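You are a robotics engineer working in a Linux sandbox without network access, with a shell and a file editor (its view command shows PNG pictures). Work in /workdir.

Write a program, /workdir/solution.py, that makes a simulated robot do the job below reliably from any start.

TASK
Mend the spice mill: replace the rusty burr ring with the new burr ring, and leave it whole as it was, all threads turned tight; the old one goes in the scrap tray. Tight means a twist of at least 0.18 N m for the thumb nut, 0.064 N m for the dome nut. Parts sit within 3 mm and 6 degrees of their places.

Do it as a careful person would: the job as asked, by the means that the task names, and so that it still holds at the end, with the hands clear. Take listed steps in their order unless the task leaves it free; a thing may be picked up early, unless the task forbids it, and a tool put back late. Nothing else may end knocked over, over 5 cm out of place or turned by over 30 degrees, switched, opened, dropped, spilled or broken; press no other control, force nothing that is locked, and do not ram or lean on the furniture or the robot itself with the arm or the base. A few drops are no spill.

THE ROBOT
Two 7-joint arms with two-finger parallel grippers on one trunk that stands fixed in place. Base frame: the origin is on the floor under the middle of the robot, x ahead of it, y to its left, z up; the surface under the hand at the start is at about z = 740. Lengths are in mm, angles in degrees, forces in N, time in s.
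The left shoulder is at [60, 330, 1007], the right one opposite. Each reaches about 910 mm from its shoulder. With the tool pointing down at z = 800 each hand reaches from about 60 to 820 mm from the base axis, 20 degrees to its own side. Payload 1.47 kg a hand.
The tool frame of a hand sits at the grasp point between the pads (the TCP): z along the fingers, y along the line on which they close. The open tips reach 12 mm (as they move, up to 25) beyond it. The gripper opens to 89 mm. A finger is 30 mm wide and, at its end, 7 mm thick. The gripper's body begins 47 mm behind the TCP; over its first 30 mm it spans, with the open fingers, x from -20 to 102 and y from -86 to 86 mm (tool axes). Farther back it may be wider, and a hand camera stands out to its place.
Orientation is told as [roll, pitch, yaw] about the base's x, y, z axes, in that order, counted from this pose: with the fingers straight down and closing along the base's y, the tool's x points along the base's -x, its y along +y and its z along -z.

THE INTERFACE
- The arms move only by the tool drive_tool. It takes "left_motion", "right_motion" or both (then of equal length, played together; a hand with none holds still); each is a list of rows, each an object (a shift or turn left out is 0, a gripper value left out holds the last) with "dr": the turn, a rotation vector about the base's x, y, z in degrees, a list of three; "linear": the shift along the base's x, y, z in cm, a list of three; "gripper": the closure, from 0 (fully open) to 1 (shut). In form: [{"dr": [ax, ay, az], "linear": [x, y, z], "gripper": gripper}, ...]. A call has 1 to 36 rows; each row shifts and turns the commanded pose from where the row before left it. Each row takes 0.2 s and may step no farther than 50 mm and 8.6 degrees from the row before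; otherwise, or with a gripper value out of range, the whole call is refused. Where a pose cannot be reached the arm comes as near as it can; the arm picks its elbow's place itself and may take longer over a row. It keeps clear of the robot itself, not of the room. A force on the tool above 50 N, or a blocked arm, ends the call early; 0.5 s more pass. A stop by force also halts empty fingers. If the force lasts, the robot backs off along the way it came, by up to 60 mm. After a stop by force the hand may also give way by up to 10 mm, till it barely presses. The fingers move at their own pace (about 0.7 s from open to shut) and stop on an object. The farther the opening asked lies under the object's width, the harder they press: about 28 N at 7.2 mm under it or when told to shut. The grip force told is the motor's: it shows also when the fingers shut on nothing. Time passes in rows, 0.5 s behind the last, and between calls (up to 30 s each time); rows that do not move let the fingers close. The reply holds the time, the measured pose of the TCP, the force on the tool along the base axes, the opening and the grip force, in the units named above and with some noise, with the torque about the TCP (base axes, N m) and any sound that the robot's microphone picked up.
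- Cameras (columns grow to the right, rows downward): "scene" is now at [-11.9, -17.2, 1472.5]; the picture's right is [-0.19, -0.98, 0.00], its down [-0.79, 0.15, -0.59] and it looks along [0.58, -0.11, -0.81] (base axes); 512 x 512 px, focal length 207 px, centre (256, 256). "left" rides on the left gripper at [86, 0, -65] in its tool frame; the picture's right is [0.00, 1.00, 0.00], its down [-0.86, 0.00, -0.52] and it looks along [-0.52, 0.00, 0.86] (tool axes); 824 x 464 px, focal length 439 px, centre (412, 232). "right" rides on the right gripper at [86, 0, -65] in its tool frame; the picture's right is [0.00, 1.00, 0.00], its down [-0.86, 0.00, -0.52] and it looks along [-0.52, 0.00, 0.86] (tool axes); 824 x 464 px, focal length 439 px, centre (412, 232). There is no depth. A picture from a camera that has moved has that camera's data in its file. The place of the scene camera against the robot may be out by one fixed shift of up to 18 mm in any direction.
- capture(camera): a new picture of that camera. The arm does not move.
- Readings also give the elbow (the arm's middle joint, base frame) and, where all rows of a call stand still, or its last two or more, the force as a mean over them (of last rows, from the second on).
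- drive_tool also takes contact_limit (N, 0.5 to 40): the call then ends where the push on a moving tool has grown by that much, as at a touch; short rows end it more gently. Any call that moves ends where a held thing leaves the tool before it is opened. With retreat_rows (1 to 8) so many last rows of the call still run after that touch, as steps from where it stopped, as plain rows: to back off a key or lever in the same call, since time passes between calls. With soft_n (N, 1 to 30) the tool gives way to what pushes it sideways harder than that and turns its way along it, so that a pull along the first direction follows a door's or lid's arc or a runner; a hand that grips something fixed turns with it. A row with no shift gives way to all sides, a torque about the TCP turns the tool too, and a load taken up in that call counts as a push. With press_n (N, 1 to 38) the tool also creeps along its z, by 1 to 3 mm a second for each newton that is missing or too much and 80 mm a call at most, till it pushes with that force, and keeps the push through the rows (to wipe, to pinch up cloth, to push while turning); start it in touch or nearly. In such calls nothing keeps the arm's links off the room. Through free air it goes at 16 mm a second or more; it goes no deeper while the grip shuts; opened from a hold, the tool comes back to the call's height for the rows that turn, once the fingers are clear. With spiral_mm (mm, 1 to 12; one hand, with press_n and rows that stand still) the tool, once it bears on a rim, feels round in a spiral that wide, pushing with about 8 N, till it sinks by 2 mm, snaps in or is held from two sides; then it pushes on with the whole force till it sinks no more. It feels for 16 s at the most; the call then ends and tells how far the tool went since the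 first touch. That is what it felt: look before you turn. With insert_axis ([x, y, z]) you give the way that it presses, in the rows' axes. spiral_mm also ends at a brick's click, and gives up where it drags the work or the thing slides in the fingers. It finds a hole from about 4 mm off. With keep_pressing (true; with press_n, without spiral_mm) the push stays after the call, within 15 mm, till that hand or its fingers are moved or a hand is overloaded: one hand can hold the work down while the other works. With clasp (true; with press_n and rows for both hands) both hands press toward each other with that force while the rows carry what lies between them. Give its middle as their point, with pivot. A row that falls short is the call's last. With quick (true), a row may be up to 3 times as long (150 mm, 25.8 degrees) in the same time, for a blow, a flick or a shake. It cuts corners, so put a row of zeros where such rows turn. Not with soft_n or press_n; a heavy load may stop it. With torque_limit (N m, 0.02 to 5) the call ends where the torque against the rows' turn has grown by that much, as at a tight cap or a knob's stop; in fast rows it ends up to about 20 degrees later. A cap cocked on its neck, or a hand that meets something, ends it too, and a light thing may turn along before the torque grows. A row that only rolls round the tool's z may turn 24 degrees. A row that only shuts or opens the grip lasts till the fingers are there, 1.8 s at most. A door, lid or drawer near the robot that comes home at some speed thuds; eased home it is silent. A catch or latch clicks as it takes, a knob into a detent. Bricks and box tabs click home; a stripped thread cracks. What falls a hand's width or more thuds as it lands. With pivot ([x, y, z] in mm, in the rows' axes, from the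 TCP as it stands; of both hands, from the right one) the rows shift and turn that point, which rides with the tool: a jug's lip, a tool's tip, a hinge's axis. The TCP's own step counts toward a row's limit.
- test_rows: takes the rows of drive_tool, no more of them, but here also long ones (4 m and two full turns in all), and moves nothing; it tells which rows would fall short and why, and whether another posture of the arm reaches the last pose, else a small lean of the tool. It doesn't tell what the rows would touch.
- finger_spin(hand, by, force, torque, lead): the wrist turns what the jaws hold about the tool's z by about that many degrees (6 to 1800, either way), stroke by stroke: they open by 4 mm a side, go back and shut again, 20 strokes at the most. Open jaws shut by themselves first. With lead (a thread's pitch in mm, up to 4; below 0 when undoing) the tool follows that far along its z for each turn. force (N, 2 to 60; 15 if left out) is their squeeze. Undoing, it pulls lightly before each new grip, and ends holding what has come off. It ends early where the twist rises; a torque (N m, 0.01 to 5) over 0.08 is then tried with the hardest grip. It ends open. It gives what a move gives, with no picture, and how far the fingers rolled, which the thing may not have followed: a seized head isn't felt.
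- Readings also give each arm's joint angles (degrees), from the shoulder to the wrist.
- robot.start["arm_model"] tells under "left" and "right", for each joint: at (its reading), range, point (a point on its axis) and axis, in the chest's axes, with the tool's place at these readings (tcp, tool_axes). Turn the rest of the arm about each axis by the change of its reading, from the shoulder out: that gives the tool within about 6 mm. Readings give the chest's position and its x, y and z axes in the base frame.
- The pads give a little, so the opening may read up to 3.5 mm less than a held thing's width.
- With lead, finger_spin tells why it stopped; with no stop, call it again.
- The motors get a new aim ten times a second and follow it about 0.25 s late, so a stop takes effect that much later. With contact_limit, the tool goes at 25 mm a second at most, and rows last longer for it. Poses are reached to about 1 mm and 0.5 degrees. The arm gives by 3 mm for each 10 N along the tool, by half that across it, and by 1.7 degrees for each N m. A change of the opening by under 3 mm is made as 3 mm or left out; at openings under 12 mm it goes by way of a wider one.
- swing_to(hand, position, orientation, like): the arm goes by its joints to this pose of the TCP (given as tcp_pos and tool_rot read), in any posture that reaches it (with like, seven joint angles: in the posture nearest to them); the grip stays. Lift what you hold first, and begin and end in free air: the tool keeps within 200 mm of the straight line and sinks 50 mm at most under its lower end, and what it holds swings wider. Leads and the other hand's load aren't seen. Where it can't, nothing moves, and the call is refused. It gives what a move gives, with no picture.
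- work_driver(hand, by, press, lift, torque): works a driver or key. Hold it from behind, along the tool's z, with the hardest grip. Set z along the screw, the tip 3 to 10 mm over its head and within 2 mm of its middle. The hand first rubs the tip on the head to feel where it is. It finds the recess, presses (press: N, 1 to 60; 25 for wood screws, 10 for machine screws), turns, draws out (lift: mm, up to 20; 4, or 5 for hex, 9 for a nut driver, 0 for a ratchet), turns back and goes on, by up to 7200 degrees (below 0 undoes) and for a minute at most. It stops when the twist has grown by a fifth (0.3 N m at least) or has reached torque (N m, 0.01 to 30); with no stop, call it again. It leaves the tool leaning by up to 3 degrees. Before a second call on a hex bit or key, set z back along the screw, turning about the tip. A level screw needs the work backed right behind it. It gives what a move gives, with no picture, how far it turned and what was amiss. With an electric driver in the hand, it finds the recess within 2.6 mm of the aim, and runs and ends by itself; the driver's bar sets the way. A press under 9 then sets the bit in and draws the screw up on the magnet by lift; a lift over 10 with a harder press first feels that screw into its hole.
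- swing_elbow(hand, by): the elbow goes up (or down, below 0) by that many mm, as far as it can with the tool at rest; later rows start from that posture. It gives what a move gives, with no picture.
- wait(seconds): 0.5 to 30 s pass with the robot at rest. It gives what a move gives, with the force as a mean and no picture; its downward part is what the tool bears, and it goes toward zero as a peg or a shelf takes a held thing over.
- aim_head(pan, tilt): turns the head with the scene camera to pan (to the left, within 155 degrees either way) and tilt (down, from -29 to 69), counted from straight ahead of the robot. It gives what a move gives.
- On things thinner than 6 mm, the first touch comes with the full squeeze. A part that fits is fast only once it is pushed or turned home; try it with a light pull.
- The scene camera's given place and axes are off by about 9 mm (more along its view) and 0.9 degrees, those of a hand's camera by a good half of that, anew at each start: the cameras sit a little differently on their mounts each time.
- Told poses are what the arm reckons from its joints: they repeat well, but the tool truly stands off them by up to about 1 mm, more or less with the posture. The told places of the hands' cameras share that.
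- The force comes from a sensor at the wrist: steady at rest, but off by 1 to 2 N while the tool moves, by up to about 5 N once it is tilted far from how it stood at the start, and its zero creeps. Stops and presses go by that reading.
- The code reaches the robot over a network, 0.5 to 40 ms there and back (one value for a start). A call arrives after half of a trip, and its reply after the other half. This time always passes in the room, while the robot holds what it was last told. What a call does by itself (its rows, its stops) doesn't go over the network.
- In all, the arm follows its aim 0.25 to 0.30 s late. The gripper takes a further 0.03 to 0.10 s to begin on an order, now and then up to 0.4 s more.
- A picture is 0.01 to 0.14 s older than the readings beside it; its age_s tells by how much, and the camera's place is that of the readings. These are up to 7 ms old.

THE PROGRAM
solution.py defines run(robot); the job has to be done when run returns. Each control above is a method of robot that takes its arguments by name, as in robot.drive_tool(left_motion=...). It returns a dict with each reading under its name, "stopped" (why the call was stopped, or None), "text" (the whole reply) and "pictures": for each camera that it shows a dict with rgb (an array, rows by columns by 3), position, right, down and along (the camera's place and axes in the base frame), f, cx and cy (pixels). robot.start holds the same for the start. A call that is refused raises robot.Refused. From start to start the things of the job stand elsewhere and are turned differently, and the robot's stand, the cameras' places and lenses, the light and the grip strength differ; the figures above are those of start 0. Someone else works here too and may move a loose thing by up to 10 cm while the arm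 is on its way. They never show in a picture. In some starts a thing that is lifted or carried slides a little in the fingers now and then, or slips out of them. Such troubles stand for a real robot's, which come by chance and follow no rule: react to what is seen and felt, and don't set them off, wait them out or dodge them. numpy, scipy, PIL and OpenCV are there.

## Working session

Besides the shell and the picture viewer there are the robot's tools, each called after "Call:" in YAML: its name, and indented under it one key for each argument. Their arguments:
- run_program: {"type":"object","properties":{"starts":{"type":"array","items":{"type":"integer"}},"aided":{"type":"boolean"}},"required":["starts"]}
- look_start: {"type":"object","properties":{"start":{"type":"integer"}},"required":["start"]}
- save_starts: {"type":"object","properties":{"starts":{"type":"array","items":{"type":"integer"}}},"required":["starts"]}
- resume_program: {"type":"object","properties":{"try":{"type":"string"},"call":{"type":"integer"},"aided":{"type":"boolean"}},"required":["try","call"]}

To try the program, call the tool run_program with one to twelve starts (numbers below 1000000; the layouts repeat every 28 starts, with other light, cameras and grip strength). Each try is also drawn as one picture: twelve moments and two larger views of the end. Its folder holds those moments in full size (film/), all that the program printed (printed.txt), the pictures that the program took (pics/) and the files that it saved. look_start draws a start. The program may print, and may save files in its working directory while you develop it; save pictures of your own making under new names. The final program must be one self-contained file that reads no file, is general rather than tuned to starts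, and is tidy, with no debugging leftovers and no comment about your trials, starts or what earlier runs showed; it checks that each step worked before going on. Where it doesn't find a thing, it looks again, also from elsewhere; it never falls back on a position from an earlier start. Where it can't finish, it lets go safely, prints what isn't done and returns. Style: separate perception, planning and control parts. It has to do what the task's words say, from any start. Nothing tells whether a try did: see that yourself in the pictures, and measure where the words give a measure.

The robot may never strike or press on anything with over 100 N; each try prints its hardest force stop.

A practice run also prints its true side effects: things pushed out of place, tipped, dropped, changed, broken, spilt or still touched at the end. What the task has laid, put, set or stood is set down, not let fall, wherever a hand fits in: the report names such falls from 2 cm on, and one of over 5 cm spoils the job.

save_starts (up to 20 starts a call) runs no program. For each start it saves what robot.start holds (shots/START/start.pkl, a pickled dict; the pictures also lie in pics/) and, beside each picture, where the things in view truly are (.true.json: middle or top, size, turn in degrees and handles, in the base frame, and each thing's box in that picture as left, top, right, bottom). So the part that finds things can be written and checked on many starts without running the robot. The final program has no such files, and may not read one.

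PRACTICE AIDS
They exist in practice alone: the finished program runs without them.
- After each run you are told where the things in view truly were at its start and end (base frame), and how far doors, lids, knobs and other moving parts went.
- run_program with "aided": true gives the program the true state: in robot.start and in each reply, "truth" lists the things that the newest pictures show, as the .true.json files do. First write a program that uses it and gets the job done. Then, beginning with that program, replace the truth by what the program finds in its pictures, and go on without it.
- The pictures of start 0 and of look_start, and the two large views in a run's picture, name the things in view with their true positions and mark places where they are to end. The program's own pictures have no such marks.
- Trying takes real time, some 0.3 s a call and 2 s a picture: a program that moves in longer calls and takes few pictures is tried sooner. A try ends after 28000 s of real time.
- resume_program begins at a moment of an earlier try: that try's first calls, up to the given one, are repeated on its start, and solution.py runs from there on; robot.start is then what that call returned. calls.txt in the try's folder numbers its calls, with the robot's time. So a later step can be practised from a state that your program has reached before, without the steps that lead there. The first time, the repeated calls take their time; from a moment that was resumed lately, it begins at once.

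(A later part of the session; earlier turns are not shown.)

```bash
cd /workdir; cat src/a_geometry.py src/b_things.py
```

```text
"""Mends the spice mill: takes it apart, swaps the burr ring and puts it together again.

Parts of this file: geometry and the shapes of things, perception, planning, control, and the job.
Lengths are in mm, angles in degrees, forces in N; poses are 4 x 4 matrices.
"""
import collections
import functools
import itertools

import cv2
import numpy as np
from scipy import ndimage
from scipy.spatial.transform import Rotation

# ======================================================================================
# Geometry
# ======================================================================================

UP = np.array([0.0, 0.0, 1.0])


def pose(position=(0, 0, 0), rotation=None):
    result = np.eye(4)
    result[:3, 3] = position
    if rotation is not None:
        result[:3, :3] = rotation
    return result


def shift(x=0.0, y=0.0, z=0.0):
    return pose((x, y, z))


def turn(axis, degrees):
    """A turn about 'x', 'y', 'z' or a unit vector through the origin."""
    axis = np.eye(3)['xyz'.index(axis)] if isinstance(axis, str) else np.asarray(axis, float)
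    return pose(rotation=cv2.Rodrigues(axis * np.radians(degrees))[0])


def inverse(frame):
    return pose(-frame[:3, :3].T @ frame[:3, 3], frame[:3, :3].T)


def apply(frame, points):
    return np.asarray(points, float) @ frame[:3, :3].T + frame[:3, 3]


def nudge(step):
    """The pose of a small motion: a shift and a rotation vector in radians."""
    return pose(step[:3], cv2.Rodrigues(np.array(step[3:], float))[0])


def turn_between(first, second):
    """The rotation vector, in degrees and base axes, from one pose to another."""
    return Rotation.from_matrix(second[:3, :3] @ first[:3, :3].T).as_rotvec(degrees=True)


def distance(first, second):
    return float(np.linalg.norm(first[:3, 3] - second[:3, 3]))


def angle_between(first, second):
    return float(np.linalg.norm(turn_between(first, second)))


def raised(frame, height):
    return shift(z=height) @ frame


def unit(vector):
    return vector / (np.linalg.norm(vector) + 1e-9)


def wrap(degrees, period=360.0):
    return (degrees + period / 2) % period - period / 2


def bearing(vector):
    return float(np.degrees(np.arctan2(vector[1], vector[0])))


def heading(degrees):
    return np.array([np.cos(np.radians(degrees)), np.sin(np.radians(degrees)), 0.0])


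def yaw_of(frame):
    return bearing(frame[:3, 1]) - 90


def tilt_of(frame):
    return float(np.degrees(np.arccos(np.clip(frame[2, 2], -1, 1))))


def upright(position, yaw=0.0):
    return pose(position) @ turn('z', yaw)


def attitude(yaw, lean=0.0):
    """The tool pointing down, with its body leant toward the yaw and its camera on the other side."""
    return turn('z', yaw) @ turn('y', lean + 180)


def circle(radius, corners=48, phase=0.0):
    angles = np.radians(phase + np.arange(corners) * 360 / corners)
    return np.reshape(radius, (-1, 1)) * np.column_stack([np.cos(angles), np.sin(angles)])


def hexagon(across_flats, corners=6):
    """A hexagon with flats facing +x and -x, drawn with a multiple of six points."""
    angles = 30 + np.arange(corners) * 360 / corners
    return circle(across_flats / 2 / np.cos(np.radians(wrap(angles, 60))), corners, 30)


def rectangle(x0, x1, y0, y1):
    return np.array([[x1, y0], [x1, y1], [x0, y1], [x0, y0]], float)


class Shape:
    """A surface of flat faces, with each edge and the normals of the two faces that meet in it."""

    def __init__(self, triangles, edges, normals):
        self.triangles, self.edges, self.normals = triangles, edges, normals

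    def __add__(self, other):
        return Shape(np.concatenate([self.triangles, other.triangles]), np.concatenate([self.edges, other.edges]),
                     np.concatenate([self.normals, other.normals]))

    @property
    def corners(self):
        return self.edges.reshape(-1, 3)

    def radius(self):
        """Half the largest extent."""
        return float(np.ptp(self.corners, axis=0).max() / 2)

    def middle(self):
        return (self.corners.min(0) + self.corners.max(0)) / 2

    def points(self):
        """Points all over the surface, at most about 8 mm apart."""
        weights = np.array([(i, j, 12 - i - j) for i in range(13) for j in range(13 - i)]) / 12
        points = (weights @ self.triangles).reshape(-1, 3)
        points = points[np.argsort(-np.linalg.norm(points - self.middle, axis=1))]
        return points[np.unique(np.floor(points / [8, 8, 4]).astype(int), axis=0, return_index=True)[1]]

    def placed(self, frame):
        return Shape(apply(frame, self.triangles), apply(frame, self.edges), self.normals @ frame[:3, :3].T)

    def outline(self, eye, crease=40.0):
        """The edges that draw the shape for an eye: its silhouette and the creases that face the eye."""
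        facing = np.einsum('nkj,nj->nk', self.normals, eye - self.edges.mean(1)) > 0
        sharp = np.sum(self.normals[:, 0] * self.normals[:, 1], 1) < np.cos(np.radians(crease))
        return self.edges[(facing[:, 0] != facing[:, 1]) | (sharp & facing.all(1))]


def loft(loops, hollow=False):
    """A solid through (outline, height) loops that go up its outside, and down its bore if it is hollow."""
    rings = [np.column_stack([outline, np.full(len(outline), float(z))]) for outline, z in loops]
    if hollow:
        rings = [rings[-1]] + rings + [rings[0]]
    else:
        rings = [np.broadcast_to(rings[0].mean(0), rings[0].shape)] + rings
        rings.append(np.broadcast_to(rings[-1].mean(0), rings[-1].shape))
    rings = np.array(rings)
    ahead = np.roll(rings, -1, 1)
    a, b, c, d = rings[:-1], ahead[:-1], ahead[1:], rings[1:]
    normals = np.cross(c - a, d - b)
    normals /= np.linalg.norm(normals, axis=2, keepdims=True)
    first = 1 if hollow else 0
    edges = [np.stack([a[1:], b[1:]], 2), np.stack([a[first:], d[first:]], 2)]
    sides = [np.stack([normals[:-1], normals[1:]], 2), np.stack([normals, np.roll(normals, 1, 1)], 2)[first:]]
    triangles = np.concatenate([np.stack(corners, 2)[first:] for corners in ((a, b, c), (a, c, d))]).reshape(-1, 3, 3)
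    areas = np.linalg.norm(np.cross(triangles[:, 1] - triangles[:, 0], triangles[:, 2] - triangles[:, 0]), axis=1)
    return Shape(triangles[areas > 1e-6], np.concatenate(edges).reshape(-1, 2, 3),
                 np.concatenate(sides).reshape(-1, 2, 3))


def lathe(profile, corners=32, hollow=False):
    return loft([(circle(radius, corners), z) for radius, z in profile], hollow)


def prism(outline, z0, z1):
    return loft([(outline, z0), (outline, z1)])


# ======================================================================================
# The things of the job. The mill's frame lies on its axis, in the top of the wooden box;
# a part's frame lies on its axis, in its underside.
# ======================================================================================

TABLE_HEIGHT = 740.0
BOX_HEIGHT = 82.0
STUDS = ((52.0, 52.0), (-52.0, -52.0))
LEDGES = ((-40.0, 40.0), (40.0, -40.0))
STUD_HEIGHT = 18.0
PLATE = 4.0
BOSS_TOP = 72.0
HUB_HEIGHT = 7.0
SPINDLE_TOP = 90.5
SOCKET_DEPTH = 12.0
RING_HEIGHT = 26.0
KNOB = np.array([-80.0, 0.0, 26.0])
TRAY_FLOOR = 4.0
PADS = shift(z=17)


def dome_profile(radius, z0, z1):
    return [(radius * np.cos(a), z0 + (z1 - z0) * np.sin(a)) for a in np.radians([0, 20, 40, 60, 80])]


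def rounded_rectangle(x, y, radius):
    arc = circle(radius, 16)
    corners = np.roll(rectangle(radius - x, x - radius, radius - y, y - radius), -1, 0)
    return np.concatenate([arc[np.arange(4 * k, 4 * k + 5) % 16] + corner for k, corner in enumerate(corners)])


def box_shape():
    wall, socket = circle(66 / np.cos(np.radians(wrap(np.arange(24) * 15.0, 90))), 24), hexagon(44.8, 24)
    socket = np.roll(socket, 2, 0)
    shape = loft([(wall, 8 - BOX_HEIGHT), (wall, 0), (socket, 0), (socket, -SOCKET_DEPTH)])
    return shape + prism(rectangle(-80, 80, -80, 80), -BOX_HEIGHT, 8 - BOX_HEIGHT)


def hopper_shape():
    shape = prism(rectangle(-65, 65, -65, 65), 0, PLATE)
    for stud in STUDS:
        shape += lathe([(4, PLATE - 0.1), (4, PLATE + 0.05)], 16).placed(shift(*stud))
    shape += lathe([(30.5, PLATE), (30.5, 23.5), (43, 50), (43, 56), (39.8, 56), (28, 23.5), (28, PLATE)], 40, True)
    shape += prism(rectangle(-40, 40, -5.1, 5.1), 51, 55.9)
    return shape + lathe([(11, 48), (11, BOSS_TOP), (5.6, BOSS_TOP), (5.6, 48)], 24, True)


def crank_shape():
    hub, hole = circle(11, 24, 30), hexagon(8.8, 24)
    shape = loft([(hub, 0), (hub, 6.7), (hole, 6.7), (hole, 0)], True)
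    shape += prism(rectangle(-88, -8, -7, 7), 0.6, 5.8)
    knob = lathe([(5.8, 5.8), (5.8, 10.8), (12, 18.4)] + dome_profile(12, 32.8, 39.8), 24)
    return shape + knob.placed(shift(KNOB[0]))


def spindle_shape():
    shank = hexagon(8.2, 24)
    cone, shaft, thread, tip = (circle(radius, 24, 30) for radius in (14.5, 5, 3, 2.7))
    return loft([(cone, -SOCKET_DEPTH), (shaft, 9), (shaft, 73), (shank, 73), (shank, 78), (thread, 78),
                 (thread, SPINDLE_TOP - 0.7), (tip, SPINDLE_TOP)])


BOX = box_shape()
STUD = lathe([(3, 0), (3, STUD_HEIGHT - 0.7), (2.7, STUD_HEIGHT)], 16)
HOPPER = hopper_shape()
CRANK = crank_shape()
SPINDLE = spindle_shape()
SHANK = prism(hexagon(8.2), 73.5, 78)
SPINDLE_THREAD = lathe([(3, 78), (3, SPINDLE_TOP)])
THUMB_NUT = lathe([(6.3, 0), (6.3, 4), (13.2, 4), (13.2, 14), (3.25, 14), (3.25, 0)], 32, True)
DOME_NUT = lathe([(11.7, 0), (11.7, 12)] + dome_profile(11.2, 12, 20)[1:], 24)
RING = loft([(hexagon(44, 36), 0), (hexagon(44, 36), RING_HEIGHT), (circle(18.6, 36, 30), RING_HEIGHT),
             (circle(15, 36, 30), 0)], True)
TRAY = loft([(rounded_rectangle(60 - inset, 50 - inset, 12.5 - inset), z) for inset, z in (
    (9, 0), (4, 1.5), (1, 5), (0, 10), (0, 25), (3, 25), (3, 12), (4, 8), (7, 5), (11, TRAY_FLOOR))])


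def tip_depth(gap):
    """How far the fingertips reach beyond the TCP at this opening."""
    return float(np.interp(gap, [0, 14, 25, 36, 49, 67, 89], [24.3, 25.4, 25.1, 24.5, 23.2, 19.4, 12.2]))


def finger_shape(gap):
    """Both fingers with their knuckles in the tool's frame."""
    tip, inner, knuckle = tip_depth(gap), gap / 2 - 0.5, float(np.interp(gap, [30, 89], [68, 88]))
    finger = loft([(rectangle(-15.5, 15.5, inner, outer), z) for outer, z in (
        (knuckle, -70), (knuckle, tip - 58), (inner + 18, tip - 42), (inner + 14, tip - 18), (inner + 8.5, tip - 17),
        (inner + 8.5, tip))])
    return finger + finger.placed(turn('z', 180))


@functools.lru_cache(None)
def hand_shape(gap):
    """The fingers, the gripper's body with its camera, and the wrist."""
    shape = finger_shape(gap)
    for x0, x1, y, z0, z1 in ((-24, 24, 48, -150, -46), (-52, -20, 25, -110, -75), (20, 102, 18, -85, -50),
                              (-45, 45, 45, -300, -150)):
        shape += prism(rectangle(x0, x1, -y, y), z0, z1)
    return shape


class Thing:
    """Something in the scene. It lies by itself, or rides on a carrier: another thing or a hand.

    It looks the same after a turn by its period; 0 stands for any turn. A lost thing has to be looked for,
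    and a fallen one may not be standing upright. Its mark is the point to look at.
    """

    def __init__(self, name, shape, period):
        self.name, self.shape, self.period = name, shape, period
        self.mark = shape.middle
        self.carrier = self.local = None
        self.lost = self.fallen = False

    @property
    def swing(self):
        """How far to either side it is worth looking for its turn."""
        return min(self.period / 2, 45)

    @property
    def known(self):
        return self.local is not None and not self.lost

    @property
    def pose(self):
        return self.local if self.carrier is None else self.carrier.pose @ self.local

    @property
    def centre(self):
        return apply(self.pose, self.shape.middle)

    def put(self, frame, carrier=None):
        self.carrier, self.lost = carrier, False
        self.local = frame if carrier is None else inverse(carrier.pose) @ frame


# Where a fallen part can be taken: the pads close along the frame's y, on the width.
Handle = collections.namedtuple('Handle', 'frame width')
ENDWAYS = turn('x', 90)
ANY_SIDE = [turn('y', tilt) for tilt in (0, 45, 90, 130, 180)]


class Part(Thing):
    """A part that comes off the mill.

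    It sits on its base at a height, meets it on the way down within its depth of that seat, and is well
    clear of it when lifted by its rise. Its grips are poses of the tool in its own frame, with its girth
    between the pads. Spare grips can move it about, but not bring it to its seat. After a fall it may rest
    in any of its lies, or on its base in any of its perches, and is taken by one of its handles.
    """

    PLAY = 14.0

    def __init__(self, name, shape, period, base, height, depth, rise, girth, grips, spare_grips, lies, handles):
        super().__init__(name, shape, period)
        self.base, self.height, self.depth, self.rise = base, height, depth, rise
        self.girth, self.grips, self.spare_grips = girth, grips, spare_grips
        self.lies, self.handles, self.perches = lies, handles, [np.eye(4)]
        self.mark = handles[0].frame[:3, 3]
        self.colour = None

    @property
    def widths(self):
        """The least and the most that it may measure between the pads."""
        widths = [handle.width for handle in self.handles] if self.fallen else [self.girth]
        return min(widths), max(widths)

    @property
    def opening(self):
        return self.widths[1] + self.PLAY

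    @property
    def seat(self):
        return self.base.pose @ shift(z=self.height)

    @property
    def mounted(self):
        return self.carrier is self.base

    @property
    def well_held(self):
        """Whether the hand that carries it has it nearly as in one of its grips."""
        held = inverse(self.local)
        return any(abs(tilt_of(held) - tilt_of(grip)) < 7 and np.linalg.norm(((held - grip) @ PADS)[:3, 3] * [2, 2, 1]) < 7
                   for grip in self.grips)

    def resting(self, frame, *more):
        """A frame of the part, shifted so that it lies over the origin, with any more points on or above z = 0."""
        lowest = apply(frame, np.concatenate([self.shape.corners, *more]))[:, 2].min()
        return shift(*-apply(frame, self.shape.middle)[:2], -lowest) @ frame

    def passes_between_fingers(self, grip):
        x, y, z = apply(inverse(grip), self.shape.points).T
        return not np.any((np.abs(x) < 17) & (np.abs(y) > self.opening / 2 - 2) & (z < tip_depth(self.opening) - 1))


class Nut(Part):
    """A nut with a 1 mm thread, whose turns are also the mm from where the thread begins to the seat.

    It is turned in strokes of a span, and home to a firm twist, well above the one that counts as tight.
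    """

    PLAY = 10.0

    def __init__(self, name, shape, base, height, depth, girth, waist, lies, turns, span, tight, firm):
        self.grip_height = waist + 20
        grips = [shift(z=self.grip_height) @ attitude(yaw) for yaw in range(0, 360, 30)]
        spare_grips = [shift(z=waist) @ attitude(yaw, lean) @ shift(8, 0, -21)
                       for lean in (0, 25) for yaw in range(0, 360, 30)]
        handles = [Handle(shift(z=waist), girth), Handle(shift(z=waist) @ ENDWAYS, 2 * shape.middle[2])]
        super().__init__(name, shape, 0, base, height, depth, depth + 18, girth, grips, spare_grips, lies, handles)
        self.turns, self.span, self.tight, self.firm = turns, span, tight, firm


def ring_grips(*leans):
    """Grips on two flats of a ring. Only with the hand leant well over does the spindle pass the gripper's body."""
    return [shift(z=RING_HEIGHT) @ attitude(yaw, lean) @ shift(0.15 * min(lean, 40), 0, max(-10 - lean / 4, -17))
            for lean in leans for yaw in range(30, 390, 60)]


RING_HANDLES = [Handle(shift(z=13), 50), Handle(upright([0, 0, 13], 30), 44), Handle(shift(z=13) @ ENDWAYS, RING_HEIGHT)]
HOPPER_HANDLES = [Handle(upright([0, 0, 64], yaw), 22) for yaw in (0, 60, 120)]
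CRANK_HANDLES = [Handle(upright(KNOB, 90), 24), Handle(pose(KNOB), 24), Handle(shift(-35, 0, 3), 14),
                 Handle(shift(-35, 0, 3) @ ENDWAYS, 5.2)]
HOPPER_LIES = [np.eye(4), turn('x', 113), turn('y', 113)]
CRANK_LIES = [np.eye(4), turn('y', -2.6) @ turn('x', 76), turn('y', -2.6) @ turn('x', -76)]
CRANK_PERCHES = [shift(-11) @ turn('y', -sag) @ shift(11) for sag in (2, 10, 18, 26)]
```

```bash
cd /workdir; cat src/f_control.py
```

```text
# ======================================================================================
# Control: the hands
# ======================================================================================

SQUEEZE = 9.0
STILL = {}


class Slip(Trouble):
    """A held part has left the fingers."""


class Rig:
    """The robot and its latest readings."""

    def __init__(self, robot):
        self.robot, self.readings = robot, dict(robot.start)

    def call(self, control, **arguments):
        reply = getattr(self.robot, control)(**arguments)
        self.readings.update(reply)
        return reply


def grip_row(gap):
    return {'gripper': float(np.clip(1 - gap / FULL_GAP, 0, 1))}


def rows_along(poses):
    return [{'linear': ((there - here)[:3, 3] / 10).tolist(), 'dr': turn_between(here, there).tolist()}
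            for here, there in zip(poses, poses[1:])]


class Hand:
    """One arm with its gripper and camera. Its aim is the pose that it was last told to take."""

    def __init__(self, rig, side):
        self.rig, self.side = rig, side
        self.arm = Arm(rig.readings, side)
        self.camera = Camera()
        self.aim = self.pose
        self.load = None
        self.zero = np.zeros(4)

    def read(self, name):
        return np.array(self.rig.readings[f'{self.side}_{name}'], float)

    @property
    def pose(self):
        rotation = Rotation.from_euler('xyz', self.read('tool_rot'), degrees=True).as_matrix()
        return pose(self.read('tcp_pos'), rotation) @ turn('y', 180)

    @property
    def gap(self):
        return float(self.read('finger_gap'))

    @property
    def push(self):
        return self.read('contact_force') - self.zero[:3]

    @property
    def twist(self):
        """The torque on the tool about the upright."""
        return float(self.read('torque')[2] - self.zero[3])

    @property
    def shape(self):
        return hand_shape(round(self.gap))

    @property
    def flipped(self):
        """Whether the wrist has gone over to the posture in which it reaches less."""
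        joints = self.read('joint angles')
        return joints[5] < 0 or abs(joints[4]) > 115

    def look(self):
        picture = self.rig.call('capture', camera=self.side)['pictures'][self.side]
        return View(picture, self.camera, self.read('tcp_pos'), self.gap)

    def drive(self, rows, **options):
        """Plays rows; returns why they were stopped, or None."""
        for first in range(0, len(rows), 36):
            reply = self.rig.call('drive_tool', **{f'{self.side}_motion': rows[first:first + 36]}, **options)
            if reply['stopped']:
                break
        for row in rows:
            rotation = Rotation.from_rotvec(row.get('dr', [0, 0, 0]), degrees=True).as_matrix()
            self.aim = pose(self.aim[:3, 3] + 10 * np.array(row.get('linear', [0, 0, 0])), rotation @ self.aim[:3, :3])
        if reply['stopped'] or 'press_n' in options or 'out of reach' in reply['text'] or not self.at(self.aim, 4):
            self.aim = self.pose
        self.check_load()
        return reply['stopped']

    def holds(self, least, most):
        """Whether the shut fingers stand as on something of a width between these."""
        return max(least - SQUEEZE / 2, 2) < self.gap < most + 4

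    def check_load(self):
        part = self.load
        if part and not self.holds(part.widths[0], FULL_GAP):
            part.put(part.pose)
            self.load, part.lost, part.fallen = None, True, True
            raise Slip(f'the {part.name} slipped out of the fingers')

    def rows(self, start, goal, step):
        return rows_along([start, *self.arm.path(start, goal, step)])

    def at(self, goal, slack=1.2):
        return distance(self.pose, goal) < slack and angle_between(self.pose, goal) < 0.7 * slack

    def go(self, goal, step=30.0, slack=1.2, **options):
        """Moves straight through free air, and makes sure that the tool got there."""
        for attempt in range(4):
            if self.at(goal, slack if attempt else 0.5):
                return
            if attempt == 2:
                self.ease()
            if attempt:
                self.aim = self.pose
            stopped = self.drive(self.rows(self.aim, goal, step) + [STILL], **options)
            if stopped and 'force' in stopped:
                raise Trouble(f'the {self.side} hand met something on its way')
        if not self.at(goal, 2.5 * slack):
            raise Trouble(f'the {self.side} hand did not get where it was sent')

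    def follow(self, corners, gap=None):
        """Travels up, across and down, feeling its way on the last stretch."""
        up, over, goal = corners
        step = 22.0 if self.load else 35.0
        if not self.at(up, 3):
            self.go(up, step, 3)
        if gap is not None:
            self.set_gap(gap)
        self.go(over, step, 3)
        self.ease()
        if distance(over, goal) > 70:
            self.go(self.arm.within_reach(raised(goal, 60)), step, 3)
        self.go(goal, 5, contact_limit=10)

    def swing(self, goal, joints):
        """Goes by the joints to a pose, in the posture nearest to the given one."""
        angles = Rotation.from_matrix((goal @ turn('y', 180))[:3, :3]).as_euler('xyz', degrees=True)
        try:
            self.rig.call('swing_to', hand=self.side, position=goal[:3, 3].tolist(), orientation=angles.tolist(),
                          like=[float(joint) for joint in joints])
        except self.rig.robot.Refused:
            return False
        self.aim = goal.copy() if self.at(goal, 1) else self.pose
        self.check_load()
        return True

    def ease(self):
        """Brings an elbow that has drifted sideways back up, in small steps that leave the tool in place."""
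        drift = np.inf
        for _ in range(6):
            joints = self.read('joint angles')
            if not 20 < abs(joints[2]) < drift - 2:
                return
            drift = abs(joints[2])
            joints[[0, 2]] += np.clip(joints[2], -20, 20) * np.array([1, -1])
            if not self.swing(self.aim, joints):
                return

    def swing_home(self):
        """Goes from any start to the home pose, by a way that stays high."""
        home, side = self.arm.home, self.arm.side
        self.go(self.arm.within_reach(raised(self.aim, max(home[2, 3] + 40 - self.aim[2, 3], 0))), slack=30)
        joints = [-side * self.arm.azimuth(home[:3, 3]), -35, 0, 125, 0, 95, -120]
        for _ in range(5):
            if self.swing(raised(home, 40), joints):
                break
            self.drive([{'linear': ((raised(home, 40) - self.aim)[:3, 3] / 200).tolist()}] * 8)
        self.go(home, slack=3)

    def set_gap(self, gap):
        if abs(gap - self.gap) > 1.5:
            self.drive([grip_row(gap)])

    def close_on(self, widths, squeeze=SQUEEZE):
        """Shuts the fingers; tells whether something of one of these widths is between them."""
        self.drive([grip_row(min(widths) - squeeze)])
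        return self.holds(min(widths), max(widths))

    def take(self, part):
        """From now on the part rides in this hand, and its loss is noticed."""
        part.put(part.pose, self)
        self.load = part

    def release(self, frame, carrier=None):
        part, self.load = self.load, None
        part.put(frame, carrier)
        self.set_gap(part.opening)

    def feel_to(self, goal, limit, slow):
        """Moves toward a goal, slowly on the last stretch, till it touches; returns how far it stopped short."""
        goal = self.arm.within_reach(goal, 4)
        for attempt in range(5):
            before, way = self.pose, (goal - self.aim)[:3, 3]
            near, rows = self.aim, []
            if attempt == 0 and np.linalg.norm(way) > slow + 4:
                near = pose(goal[:3, 3] - slow * unit(way), goal[:3, :3])
                rows = self.rows(self.aim, near, 4.5)
            stopped = self.drive(rows + self.rows(near, goal, 1.2), contact_limit=limit)
            if not stopped or distance(self.pose, goal) < 1 or (attempt and distance(before, self.pose) < 1):
                break
        return distance(self.pose, goal)

    def lift(self, height, limit):
        """Pulls straight up; tells whether nothing held the hand back."""
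        goal = self.arm.within_reach(raised(self.aim, height), 4)
        for _ in range(3):
            stopped = self.drive(self.rows(self.aim, goal, 3 if limit > 5 else 1.5) + [STILL], contact_limit=limit)
            if not stopped or 'force' in stopped:
                break
        return distance(self.pose, goal) < 3

    def spiral(self, width):
        """Feels round for the hole that the held part goes into."""
        self.drive([STILL] * 3, press_n=6, spiral_mm=width, insert_axis=[0, 0, -1])

    def circle(self, centre, degrees, step):
        """Takes the tool round the upright through a centre."""
        axis, count = pose(centre[:3, 3]), int(np.ceil(abs(degrees) / step))
        poses = [axis @ turn('z', degrees * k / count) @ inverse(axis) @ self.aim for k in range(count + 1)]
        self.drive(rows_along(poses))

    def roll_rows(self, degrees, step):
        """Rows that turn the tool about its own axis; anticlockwise as seen from above counts up."""
        count = int(np.ceil(abs(degrees) / step))
        return [{'dr': (-self.aim[:3, 2] * degrees / count).tolist()} for _ in range(count)]

    def tare(self):
        """Takes the sensor's zero from the last readings; the hand has to be at rest in free air."""
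        self.zero = np.array([*self.read('contact_force'), self.read('torque')[2]])

    def loosen(self):
        """Opens fingers that are shut on something which the hand doesn't carry."""
        if not self.load and self.read('grip_force') > 8:
            self.set_gap(self.gap + 10)


class Strokes:
    """Turns a nut stroke by stroke, anticlockwise (way 1) or clockwise (-1), from the tool's pose at a start.

    The hand follows the thread up or down by a travel in mm, and moves to the nut's axis where it feels a push.
    """

    def __init__(self, hand, nut, start, way, travel):
        self.hand, self.nut, self.start, self.way, self.travel = hand, nut, start.copy(), way, travel
        self.turned = 0.0

    @property
    def done(self):
        """How far the present stroke has come."""
        middle = self.way * self.nut.span / 2
        return self.way * (middle + wrap(yaw_of(self.hand.aim) - yaw_of(self.start) - middle))

    @property
    def turns(self):
        return (self.turned + self.done) / 360

    def count(self, turns):
        return int(turns * 360 / self.nut.span)

    def roll(self, angle, gap, step=22.0, goal=None, **options):
        """Sets the fingers, rolls to an angle of the stroke and on to any goal; tells whether a twist stopped it."""
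        hand = self.hand
        for _ in range(4):
            degrees = self.way * (angle - self.done)
            ending = [STILL] if goal is None else hand.rows(hand.aim @ turn('z', -degrees), goal, 5)
            stopped = hand.drive([grip_row(gap), *hand.roll_rows(degrees, step), *ending], **options)
            if not stopped or 'torque' in stopped:
                return bool(stopped)
            if 'force' in stopped:
                break
        raise Trouble(f'the hand was held up while turning the {self.nut.name}')

    def advance(self, angle, squeeze=SQUEEZE, step=22.0, **options):
        twisted = self.roll(angle, self.nut.girth - squeeze, step, **options)
        if not self.hand.holds(*self.nut.widths):
            raise Trouble(f'the {self.nut.name} is not between the fingers')
        return twisted

    def go_back(self):
        """Opens the fingers and returns to the start of a stroke."""
        push = self.hand.push * [1, 1, 0]
        if np.linalg.norm(push) > 2.5:
            self.start[:3, 3] += unit(push) * min(0.15 * np.linalg.norm(push), 1.2)
        self.turned += self.done
        self.roll(0, self.nut.girth + 8, goal=raised(self.start, self.way * min(self.turned / 360, self.travel)))

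    def undo(self):
        """Unscrews till a light pull lifts the nut off; it is then in the hand."""
        hand, nut = self.hand, self.nut
        for _ in range(self.count(nut.turns + 4)):
            self.advance(nut.span)
            height = nut.turns - self.travel + min(self.turns, self.travel)
            nut.put(upright(nut.seat[:3, 3] + height * UP, yaw_of(hand.aim)), nut.base)
            if self.turns > nut.turns + 0.6 and self.pull():
                return
            self.go_back()
        raise Trouble(f'the {nut.name} does not come off')

    def pull(self):
        hand, nut, before = self.hand, self.nut, self.hand.aim.copy()
        frame = nut.pose
        hand.take(nut)
        if hand.lift(14, 3.5):
            return True
        hand.load = None
        nut.put(frame, nut.base)
        hand.go(before, 3, slack=2)
        return False

    def do_up(self):
        """Screws on with an easy grip, briskly at first and then feeling for the seat; returns the last twist."""
        hand, nut = self.hand, self.nut
        for _ in range(self.count(nut.turns + 3)):
            self.go_back()
            if self.turns + nut.span / 360 < nut.turns - 0.7:
                felt = self.advance(nut.span, 6) or hand.twist > 0.15
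            else:
                hand.close_on(nut.widths, 6)
                felt = self.advance(nut.span, 6, 7, torque_limit=0.08) or hand.twist > 0.1
            twist = felt and self.tighten()
            if twist:
                return twist
        raise Trouble(f'the {nut.name} does not come tight')

    def tighten(self):
        """Turns on in small steps with a hard grip; returns the twist once it is firm, or None if it stays slack."""
        nut, twists = self.nut, [0.0]
        for _ in range(24):
            if self.done > nut.span - 2:
                self.go_back()
            self.advance(self.done + 3)
            twists.append(self.hand.twist)
            if min(twists[-2:]) > nut.firm or min(twists[-8:]) > nut.tight + 0.03:
                return min(twists[-2:])
            if len(twists) > 8 and max(twists[-8:]) < 0.05:
                break
        return None
```

```bash
cd /workdir; cat src/e_plan.py
```

```text
# ======================================================================================
# Planning: reach, clearance, routes, grips and places to put things down
# ======================================================================================

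FULL_GAP = 88.8
HOVER = 45.0
DETOUR = 4.0
LEANS = [attitude(0, lean) for lean in range(-28, 63, 5)]


class Trouble(Exception):
    """A step didn't work out as planned."""


class Arm:
    """What an arm can reach, reckoned with its elbow up."""

    SPARE = 8.0

    def __init__(self, start, side):
        model = start['arm_model'][side]
        joints, axis = np.array(model['point'], float), np.array(model['tool_axes'][2], float)
        self.shoulder = np.array(start['chest position'], float) + joints[0]
        self.upper, self.fore = np.linalg.norm(joints[3] - joints[0]), np.linalg.norm(joints[4] - joints[3])
        self.droop = np.degrees(np.arccos(abs(unit(joints[4] - joints[3]) @ model['axis'][4])))
        self.length = (model['tcp'] - joints[4]) @ axis
        self.offset = np.linalg.norm(model['tcp'] - joints[4] - self.length * axis)
        self.side = 1 if side == 'left' else -1
        self.home = self.facing([330, 420 * self.side, 1100], 180 - 120 * self.side)

    def azimuth(self, position):
        return bearing(np.asarray(position) - self.shoulder)

    def facing(self, position, roll, lean=0.0):
        """The tool at a position, with its wrist rolled from 0 to 360."""
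        return pose(position) @ attitude(self.azimuth(position) + roll, lean)

    def wrist(self, tool):
        axis = tool[:3, 2]
        out = tool[:3, 3] - self.length * axis - self.shoulder
        return self.shoulder + out - self.offset * unit(out - (out @ axis) * axis)

    def elbow(self, tool):
        out = self.wrist(tool) - self.shoulder
        span, along = np.linalg.norm(out), unit(out)
        ahead = np.clip((span ** 2 + self.upper ** 2 - self.fore ** 2) / (2 * span), -self.upper, self.upper)
        return self.shoulder + ahead * along + np.sqrt(self.upper ** 2 - ahead ** 2) * unit(UP - along[2] * along)

    def margin(self, tool):
        """How much farther the arm could stretch."""
        return self.upper + self.fore - np.linalg.norm(self.wrist(tool) - self.shoulder)

    def wrist_angles(self, tool):
        """The roll of the tool, from 0 to 360, and its bend from the forearm."""
        wrist = self.wrist(tool)
        forearm = apply(turn(heading(self.azimuth(wrist) + 90), self.droop), unit(wrist - self.elbow(tool)))
        hinge = np.cross(forearm, tool[:3, 2])
        return (np.degrees(np.arctan2(-hinge @ tool[:3, 0], hinge @ tool[:3, 1])) % 360,
                np.degrees(np.arccos(np.clip(forearm @ tool[:3, 2], -1, 1))))

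    def within_reach(self, tool, most=25.0, spare=SPARE):
        """The tool, tipped about its pads toward the shoulder by as little as brings it within reach."""
        pads = pose((tool @ PADS)[:3, 3])
        axis = heading(self.azimuth(tool[:3, 3]) - 90)
        for tip in np.arange(0, most + 0.1, 0.5):
            tipped = pads @ turn(axis, tip) @ inverse(pads) @ tool
            if self.margin(tipped) >= spare:
                break
        return tipped

    def strain(self, tool):
        """How awkward a pose is: 0 at ease, infinite beyond reach."""
        tipped = self.within_reach(tool, 4)
        margin, (roll, bend) = self.margin(tipped), self.wrist_angles(tipped)
        excess = np.array([(40 - margin) / (40 - self.SPARE), (margin - 380) / 100, (abs(roll - 180) - 125) / 40,
                           (35 - bend) / 27, (bend - 120) / 40])
        if excess.max() > 1:
            return np.inf
        return np.maximum(excess, 0).sum() + 2 * angle_between(tool, tipped)

    def bones(self, tool):
        """Points along the forearm and the hand."""
        joints = [self.elbow(tool), self.wrist(tool), *apply(tool, [[0, 0, -self.length], [0, 0, -60]])]
        return np.concatenate([np.linspace(first, second, 6) for first, second in zip(joints, joints[1:])])

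    def path(self, start, goal, step):
        """Poses on the straight way to a goal; they turn the way round that the wrist allows, and keep it bent."""
        winding = [self.azimuth(self.wrist(tool)) + self.wrist_angles(tool)[0] for tool in (start, goal)]
        spin = wrap(yaw_of(goal) - yaw_of(start))
        spin += 360 * round((winding[1] - winding[0] - spin) / 360)
        first, last = (turn('z', -yaw_of(tool)) @ pose(rotation=tool[:3, :3]) for tool in (start, goal))
        tip = np.radians(turn_between(first, last))
        count = int(np.ceil(max(1, distance(start, goal) / step, np.hypot(spin, np.degrees(np.linalg.norm(tip))) / 6.5)))
        poses = [upright(start[:3, 3] + share * (goal - start)[:3, 3], yaw_of(start) + share * spin)
                 @ nudge([0, 0, 0, *(share * tip)]) @ first for share in np.arange(1, count) / count]
        if abs(spin) > 60 and min(self.wrist_angles(tool)[1] for tool in poses) < 30:
            middle = poses[len(poses) // 2]
            middle = pose(middle[:3, 3]) @ attitude(yaw_of(middle))
            return self.path(start, middle, step) + self.path(middle, goal, step)
        return [self.within_reach(tool) if abs(spin) > 20 else tool for tool in poses] + [goal]


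class Obstacles:
    """The heights to stay above. Ground that wasn't seen to be bare is taken to rise steeply."""

    def __init__(self, table, things, arm, other_hand=None):
        self.table, self.arm = table, arm
        self.bones = other_hand and other_hand.arm.bones(other_hand.pose)
        self.tight = table.tops(things + [other_hand] if other_hand else things)
        self.loose = ndimage.maximum_filter(self.tight, 7)
        self.doubt = self.table.height + np.minimum(1.85 * self.table.strangeness, 280)

    def passable(self, points):
        cells, heights = self.table.index(points), points[:, 2]
        return np.all(heights > np.maximum(self.loose[cells] + 9, self.doubt[cells]))

    def hazard(self, points):
        """How near to harm it is to bring these points down: 0 in the clear, infinite in a known thing."""
        cells, heights = self.table.index(points), points[:, 2]
        if np.any(heights < self.tight[cells] - 1.5):
            return np.inf
        close = (heights < self.loose[cells]) & (self.loose[cells] > self.table.height)
        return max(np.max(self.doubt[cells] - heights), 0) / 14 + 0.6 * close.any()

    def crowding(self, tool):
        """How near the arm comes to the other one."""
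        if self.bones is None:
            return 0.0
        apart = np.linalg.norm(self.arm.bones(tool)[:, None] - self.bones, axis=2).min()
        return np.inf if apart < 130 else max(200 - apart, 0) / 25


Choice = collections.namedtuple('Choice', 'cost hand tool')
PosedHand = collections.namedtuple('PosedHand', 'arm pose shape')


def cheapest(choices, what):
    best = min(choices, key=lambda choice: choice.cost, default=None)
    if best is None or not np.isfinite(best.cost):
        raise Trouble(f'found no way to {what}')
    return best


def alike(frame, period):
    """The poses in which a thing of this period looks as it does in a frame."""
    return [frame @ turn('z', yaw) for yaw in range(0, 360, period or 30)]


class Planner:
    """Chooses hands, poses and routes from what is known of the scene; moves nothing."""

    def __init__(self, scene):
        self.scene = scene
        self.worker = self.holding = None
        self.failed_grips = []

    def obstacles_now(self, hand):
        scene = self.scene
        return Obstacles(scene.table, scene.things(hand.load), hand.arm, scene.other_hand(hand))

    def obstacles_for(self, hand, part, other_hand=None):
        """What is in the way when a part is on the table; a ring is handled while the mill is bare."""
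        scene = self.scene
        gone = [other for other in scene.parts if other.carrier and part.shape is RING]
        return Obstacles(scene.table, scene.things(part, *gone), hand.arm, other_hand)

    def route(self, hand, goal, gap):
        """The corners of the lowest clear way to a goal: straight up, across and straight down."""
        obstacles = self.obstacles_now(hand)
        body = hand_shape(round(gap)).points
        if hand.load:
            body = np.concatenate([body, apply(hand.load.local, hand.load.shape.points)])
        lowest = max(hand.aim[2, 3], goal[2, 3])
        for height in np.arange(lowest, max(lowest, self.scene.table.height + 420) + 1, 8):
            up, over = (hand.arm.within_reach(raised(tool, height - tool[2, 3])) for tool in (hand.aim, goal))
            if all(obstacles.passable(apply(tool, body)) for tool in [up, *hand.arm.path(up, over, 12)]):
                return up, over, hand.arm.within_reach(goal)
        raise Trouble('found no clear way for the hand')

    def views_round_mill(self, hand):
        """Poses above the mill from which the hand's camera sees it from all round."""
        arm = hand.arm
        return [arm.facing(apply(self.scene.mill.pose, [0, 0, 160]), 180 + arm.side * roll, lean)
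                for roll, lean in ((-135, 0), (-45, 0), (-30, 30), (45, 0), (120, 0))]

    def lookouts(self, hand, place, rolls, height):
        """Poses, at a height over a place or as much higher as is clear, from which the hand's camera sees it."""
        obstacles, body, tools = self.obstacles_now(hand), hand_shape(round(FULL_GAP)).points, []
        for roll in rolls:
            for rise in range(0, 160, 20):
                tool = hand.arm.within_reach(hand.arm.facing(place + (height + rise) * UP, roll), spare=30)
                if np.isfinite(hand.arm.strain(tool) + obstacles.crowding(tool)) and obstacles.passable(apply(tool, body)):
                    tools.append(tool)
                    break
        return tools

    @staticmethod
    def effort(hand, tool, rise):
        """The cost of working at a pose and straight above it."""
        return max(hand.arm.strain(tool), hand.arm.strain(raised(tool, rise)))

    @staticmethod
    def reluctance(hand):
        """A hand whose camera is not yet calibrated is used only where it is clearly better."""
        return 0.0 if hand.camera.calibrated else 2.5

    def stroke_middle(self, hand, nut):
        """The tool on a seated nut, halfway through a stroke; at a stud it keeps its camera off the hopper."""
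        position = apply(nut.seat, [0, 0, nut.grip_height])
        if nut is self.scene.dome_nut:
            return hand.arm.facing(position, 180)
        return pose(position) @ attitude(bearing(self.scene.mill.pose[:3, 3] - position))

    def stroke_end(self, hand, nut, way, height=0.0):
        """The tool at the anticlockwise (1) or clockwise (-1) end of a stroke, on a nut at a height over its seat."""
        return raised(self.stroke_middle(hand, nut), height) @ turn('z', -way * nut.span / 2)

    def nut_effort(self, hand, nut):
        return max(self.effort(hand, self.stroke_end(hand, nut, way), nut.turns + 4) for way in (-1, 1))

    def thumb_nut_hand(self, nut):
        return cheapest((Choice(self.nut_effort(hand, nut) + self.reluctance(hand), hand, None)
                         for hand in self.scene.hands), f'reach a {nut.name}').hand

    def share_work(self):
        """Settles which hand works on the dome nut and the crank, and how the other one holds the crank's knob."""
        scene = self.scene
        grip = scene.crank.pose @ scene.crank.grips[0]
        choices = [Choice(max(self.nut_effort(worker, scene.dome_nut), self.effort(worker, grip, scene.crank.rise))
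                          + self.reluctance(worker) + hold.cost, worker, PosedHand(holder.arm, hold.tool, hand_shape(24)))
                   for worker, holder in (scene.hands, scene.hands[::-1]) for hold in self.holds(holder)]
        _, self.worker, self.holding = cheapest(choices, 'hold the crank and turn the dome nut')

    def hands_for(self, part):
        """The hands that may work on a part at the mill."""
        if part.base is self.scene.spindle:
            return [self.worker]
        return [self.thumb_nut_hand(part)] if isinstance(part, Nut) else self.scene.hands

    def holds(self, hand):
        """Grips on the crank's knob from beyond it, with the hand lying low and its camera underneath."""
        crank = self.scene.crank
        knob = pose(apply(crank.pose, KNOB))
        tools = [knob @ attitude(yaw_of(crank.pose) + hand.arm.side * -swing, -60) @ shift(z=-13)
                 for swing in (20, 0, 35)]
        return [Choice(0.5 * rank + max(hand.arm.strain(tool), hand.arm.strain(tool @ shift(z=-70))), hand, tool)
                for rank, tool in enumerate(tools)]

    def grip_cost(self, hand, obstacles, part, frame, grip):
        """The cost of holding a part in a frame, to take it up from there or to leave it there."""
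        tool = frame @ grip
        cost = self.effort(hand, tool, HOVER / 2)
        if np.isfinite(cost):
            cost += obstacles.crowding(tool) + obstacles.hazard(apply(tool, hand_shape(round(part.opening)).points))
            cost += 3 * sum(distance(tool, failed) < 15 and angle_between(tool, failed) < 30 for failed in self.failed_grips)
        return cost

    def grip_on_mill(self, part):
        """The hand and the grip that lift a part off the mill and can take it to where it goes."""
        scene = self.scene
        choices = [Choice(self.effort(hand, part.pose @ grip, part.rise) + self.reluctance(hand), hand, grip)
                   for hand in self.hands_for(part) for grip in part.grips]
        best = Choice(np.inf, None, None)
        for cost, hand, grip in sorted(choices, key=lambda choice: choice.cost):
            if cost >= best.cost:
                break
            if part is scene.old_ring:
                cost += min(spot.cost for spot in self.tray_spots(hand, grip))
            if part is scene.hopper:
                cost += max(self.parking(hand, part, grip, self.reserved(part)).cost - 4, 0)
            best = min(best, Choice(cost, hand, grip), key=lambda choice: choice.cost)
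        return cheapest([best], f'take the {part.name} off the mill')

    def onward_effort(self, hand, part, grip):
        """The cost of bringing a part to its seat in a grip; a nut can be turned to suit the hand."""
        if isinstance(part, Nut):
            return 0.0
        return min(self.effort(hand, seat @ grip, part.rise)
                   for seat in alike(part.seat, 60 if part is self.scene.crank else part.period))

    def grip_on_table(self, part, onward=False):
        """The hand and the grip that take a loose part up, to move it or to bring it onward to its seat."""
        choices = []
        for hand in self.hands_for(part):
            obstacles = self.obstacles_for(hand, part, self.scene.other_hand(hand) if part is self.scene.dome_nut else None)
            grips = [(grip, self.onward_effort(hand, part, grip) if onward else 0) for grip in part.grips]
            grips += [(grip, DETOUR if onward else 0) for grip in part.spare_grips]
            choices += [Choice(self.grip_cost(hand, obstacles, part, part.pose, grip) + cost + self.reluctance(hand),
                               hand, grip) for grip, cost in grips if np.isfinite(cost)]
        return cheapest(choices, f'take up the {part.name}')

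    def handle_grips(self, part):
        """Grips on a fallen part, with their costs: the better, the more upright the hand can then turn it."""
        ground = apply(part.pose, part.shape.corners)[:, 2].min()
        fingers = finger_shape(part.widths[0]).corners
        handles = [frame @ handle.frame for frame in alike(part.pose, part.period) for handle in part.handles]
        handles = {(*handle[:3, 3].round(), round(yaw_of(handle) % 180 / 10)): handle
                   for handle in sorted(handles, key=lambda handle: -abs(handle[2, 1])) if abs(handle[2, 1]) < 0.35}
        for handle, half, skew, lean in itertools.product(handles.values(), (0, 180), (0, -25, 25), (0, -20, -30, 20, 40)):
            for aside, depth in ((0, 17), (0, 22), (-8, 20), (8, 20)):
                tool = pose(handle[:3, 3]) @ attitude(yaw_of(handle) + half + skew, lean) @ shift(lean / 4 + aside, 0, -depth)
                tool = raised(tool, max(ground + 1.5 - apply(tool, fingers)[:, 2].min(), 0))
                grip = inverse(part.pose) @ tool
                if part.passes_between_fingers(grip):
                    yield tilt_of(self.most_upright(grip)) / 8 + abs(skew) / 8 + abs(aside) / 8 + (depth - 17) / 5, grip

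    def grip_to_turn_over(self, part):
        """The hand and the grip that take a fallen part up, to turn it upright or at least into the open."""
        best, grips = Choice(np.inf, None, None), sorted(self.handle_grips(part), key=lambda entry: entry[0])
        for hand in self.scene.hands:
            obstacles = self.obstacles_for(hand, part)
            for cost, grip in grips:
                cost += self.reluctance(hand)
                if cost >= best.cost:
                    break
                cost += self.grip_cost(hand, obstacles, part, part.pose, grip)
                best = min(best, Choice(cost, hand, grip), key=lambda choice: choice.cost)
        return cheapest([best], f'take up the fallen {part.name}')

    @staticmethod
    def most_upright(grip):
        """The most upright stance that leaning the hand can give a part in a grip."""
        return min((lean @ inverse(grip) for lean in LEANS), key=lambda frame: -frame[2, 2])

    def ledge(self, hand, grip):
        """The tool's pose that stands the new ring on a free corner of the mill's box."""
        ring = self.scene.new_ring
        obstacles = self.obstacles_for(hand, ring)
        frames = [frame for ledge in LEDGES for frame in alike(self.scene.mill.pose @ shift(*ledge), 60)]
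        return cheapest((Choice(self.grip_cost(hand, obstacles, ring, frame, grip) + frame[0, 3] / 100, hand, frame @ grip)
                         for frame in frames), 'stand the ring on the box').tool

    def tray_spots(self, hand, grip):
        """The ways to stand the old ring in the middle of the tray; each holds the tool's pose."""
        ring = self.scene.old_ring
        obstacles = self.obstacles_for(hand, ring)
        return [Choice(self.grip_cost(hand, obstacles, ring, frame, grip), hand, frame @ grip)
                for frame in alike(raised(self.scene.tray.pose, TRAY_FLOOR), 30)]

    def parking(self, hand, part, grip, reserved=(), shunned=()):
        """The best way to stand a part on bare table: far from its edge, below reserved points, off shunned places."""
        table, takers = self.scene.table, [taker.arm for taker in self.hands_for(part)]
        obstacles = self.obstacles_for(hand, part, self.holding if part is self.scene.dome_nut and not part.fallen else None)
        ceiling = np.full(table.bare.shape, np.inf)
        for points in reserved:
            np.minimum.at(ceiling, table.index(points), points[:, 2] - 6)
        ceiling = ndimage.minimum_filter(ceiling, 5)
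        stance = part.resting(np.eye(4))
        if part.fallen:
            stance = part.resting(self.most_upright(grip), apply(grip, hand_shape(round(part.opening)).corners))
        solid, grip = apply(stance, part.shape.points), stance @ grip
        width, length = np.sort(np.ptp(solid[:, :2], axis=0)) * [0.5, 1]
        apart = table.distance_from(obstacles.tight > table.height)
        room = np.minimum(table.room, apart + 12)
        fits = (table.room >= max(16, 0.4 * width)) & (apart >= width)
        places = table.cells[::2, ::2][fits[::2, ::2]]
        costs = (np.linalg.norm((places - self.scene.mill.pose[:3, 3])[:, :2], axis=1) / 150
                 + np.maximum(max(64 if part.fallen else 36, width) - room[table.index(places)], 0) / 10
                 + np.maximum(120 - table.inland[table.index(places)], 0) / 35)
        for place in shunned:
            costs[np.linalg.norm((places - place)[:, :2], axis=1) < 40] = np.inf
        best = Choice(np.inf, hand, None)
        for k in np.argsort(costs):
            if costs[k] >= best.cost:
                break
            if hand.arm.margin(pose(places[k]) @ grip) < -25:
                continue
            if part.fallen and all(arm.margin(arm.facing(places[k] + 50 * UP, 180)) < 10 + length / 2 for arm in takers):
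                continue
            for frame in alike(upright(places[k], yaw_of(self.scene.mill.pose)), 15 if width > 30 else 30):
                points = apply(frame, solid)
                if np.all(points[:, 2] < ceiling[table.index(points)]):
                    cost = costs[k] + obstacles.hazard(points) + abs(wrap(yaw_of(frame @ grip) - yaw_of(hand.aim))) / 400
                    if cost < best.cost:
                        cost += self.grip_cost(hand, obstacles, part, frame, grip)
                    if cost < best.cost:
                        best = Choice(cost, hand, frame @ grip)
        return best

    def reserved(self, part):
        """The room that a parked part has to leave for the rings and for the hopper."""
        scene, clouds = self.scene, []
        ring, hopper = scene.new_ring, scene.hopper
        if not ring.mounted and part is not ring:
            _, hand, grip = self.grip_on_table(ring, onward=True)
            clouds.append(apply(ring.pose @ grip, hand_shape(ring.opening).points))
        if scene.old_ring.mounted and hopper.mounted and part is not hopper:
            _, hand, grip = self.grip_on_mill(hopper)
            tool = self.parking(hand, hopper, grip, clouds).tool
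            clouds += [apply(tool @ inverse(grip), HOPPER.points), apply(tool, hand_shape(hopper.opening).points)]
            _, hand, grip = self.grip_on_mill(scene.old_ring)
            clouds.append(apply(cheapest(self.tray_spots(hand, grip), 'reach the tray').tool, hand_shape(ring.opening).points))
        return clouds
```

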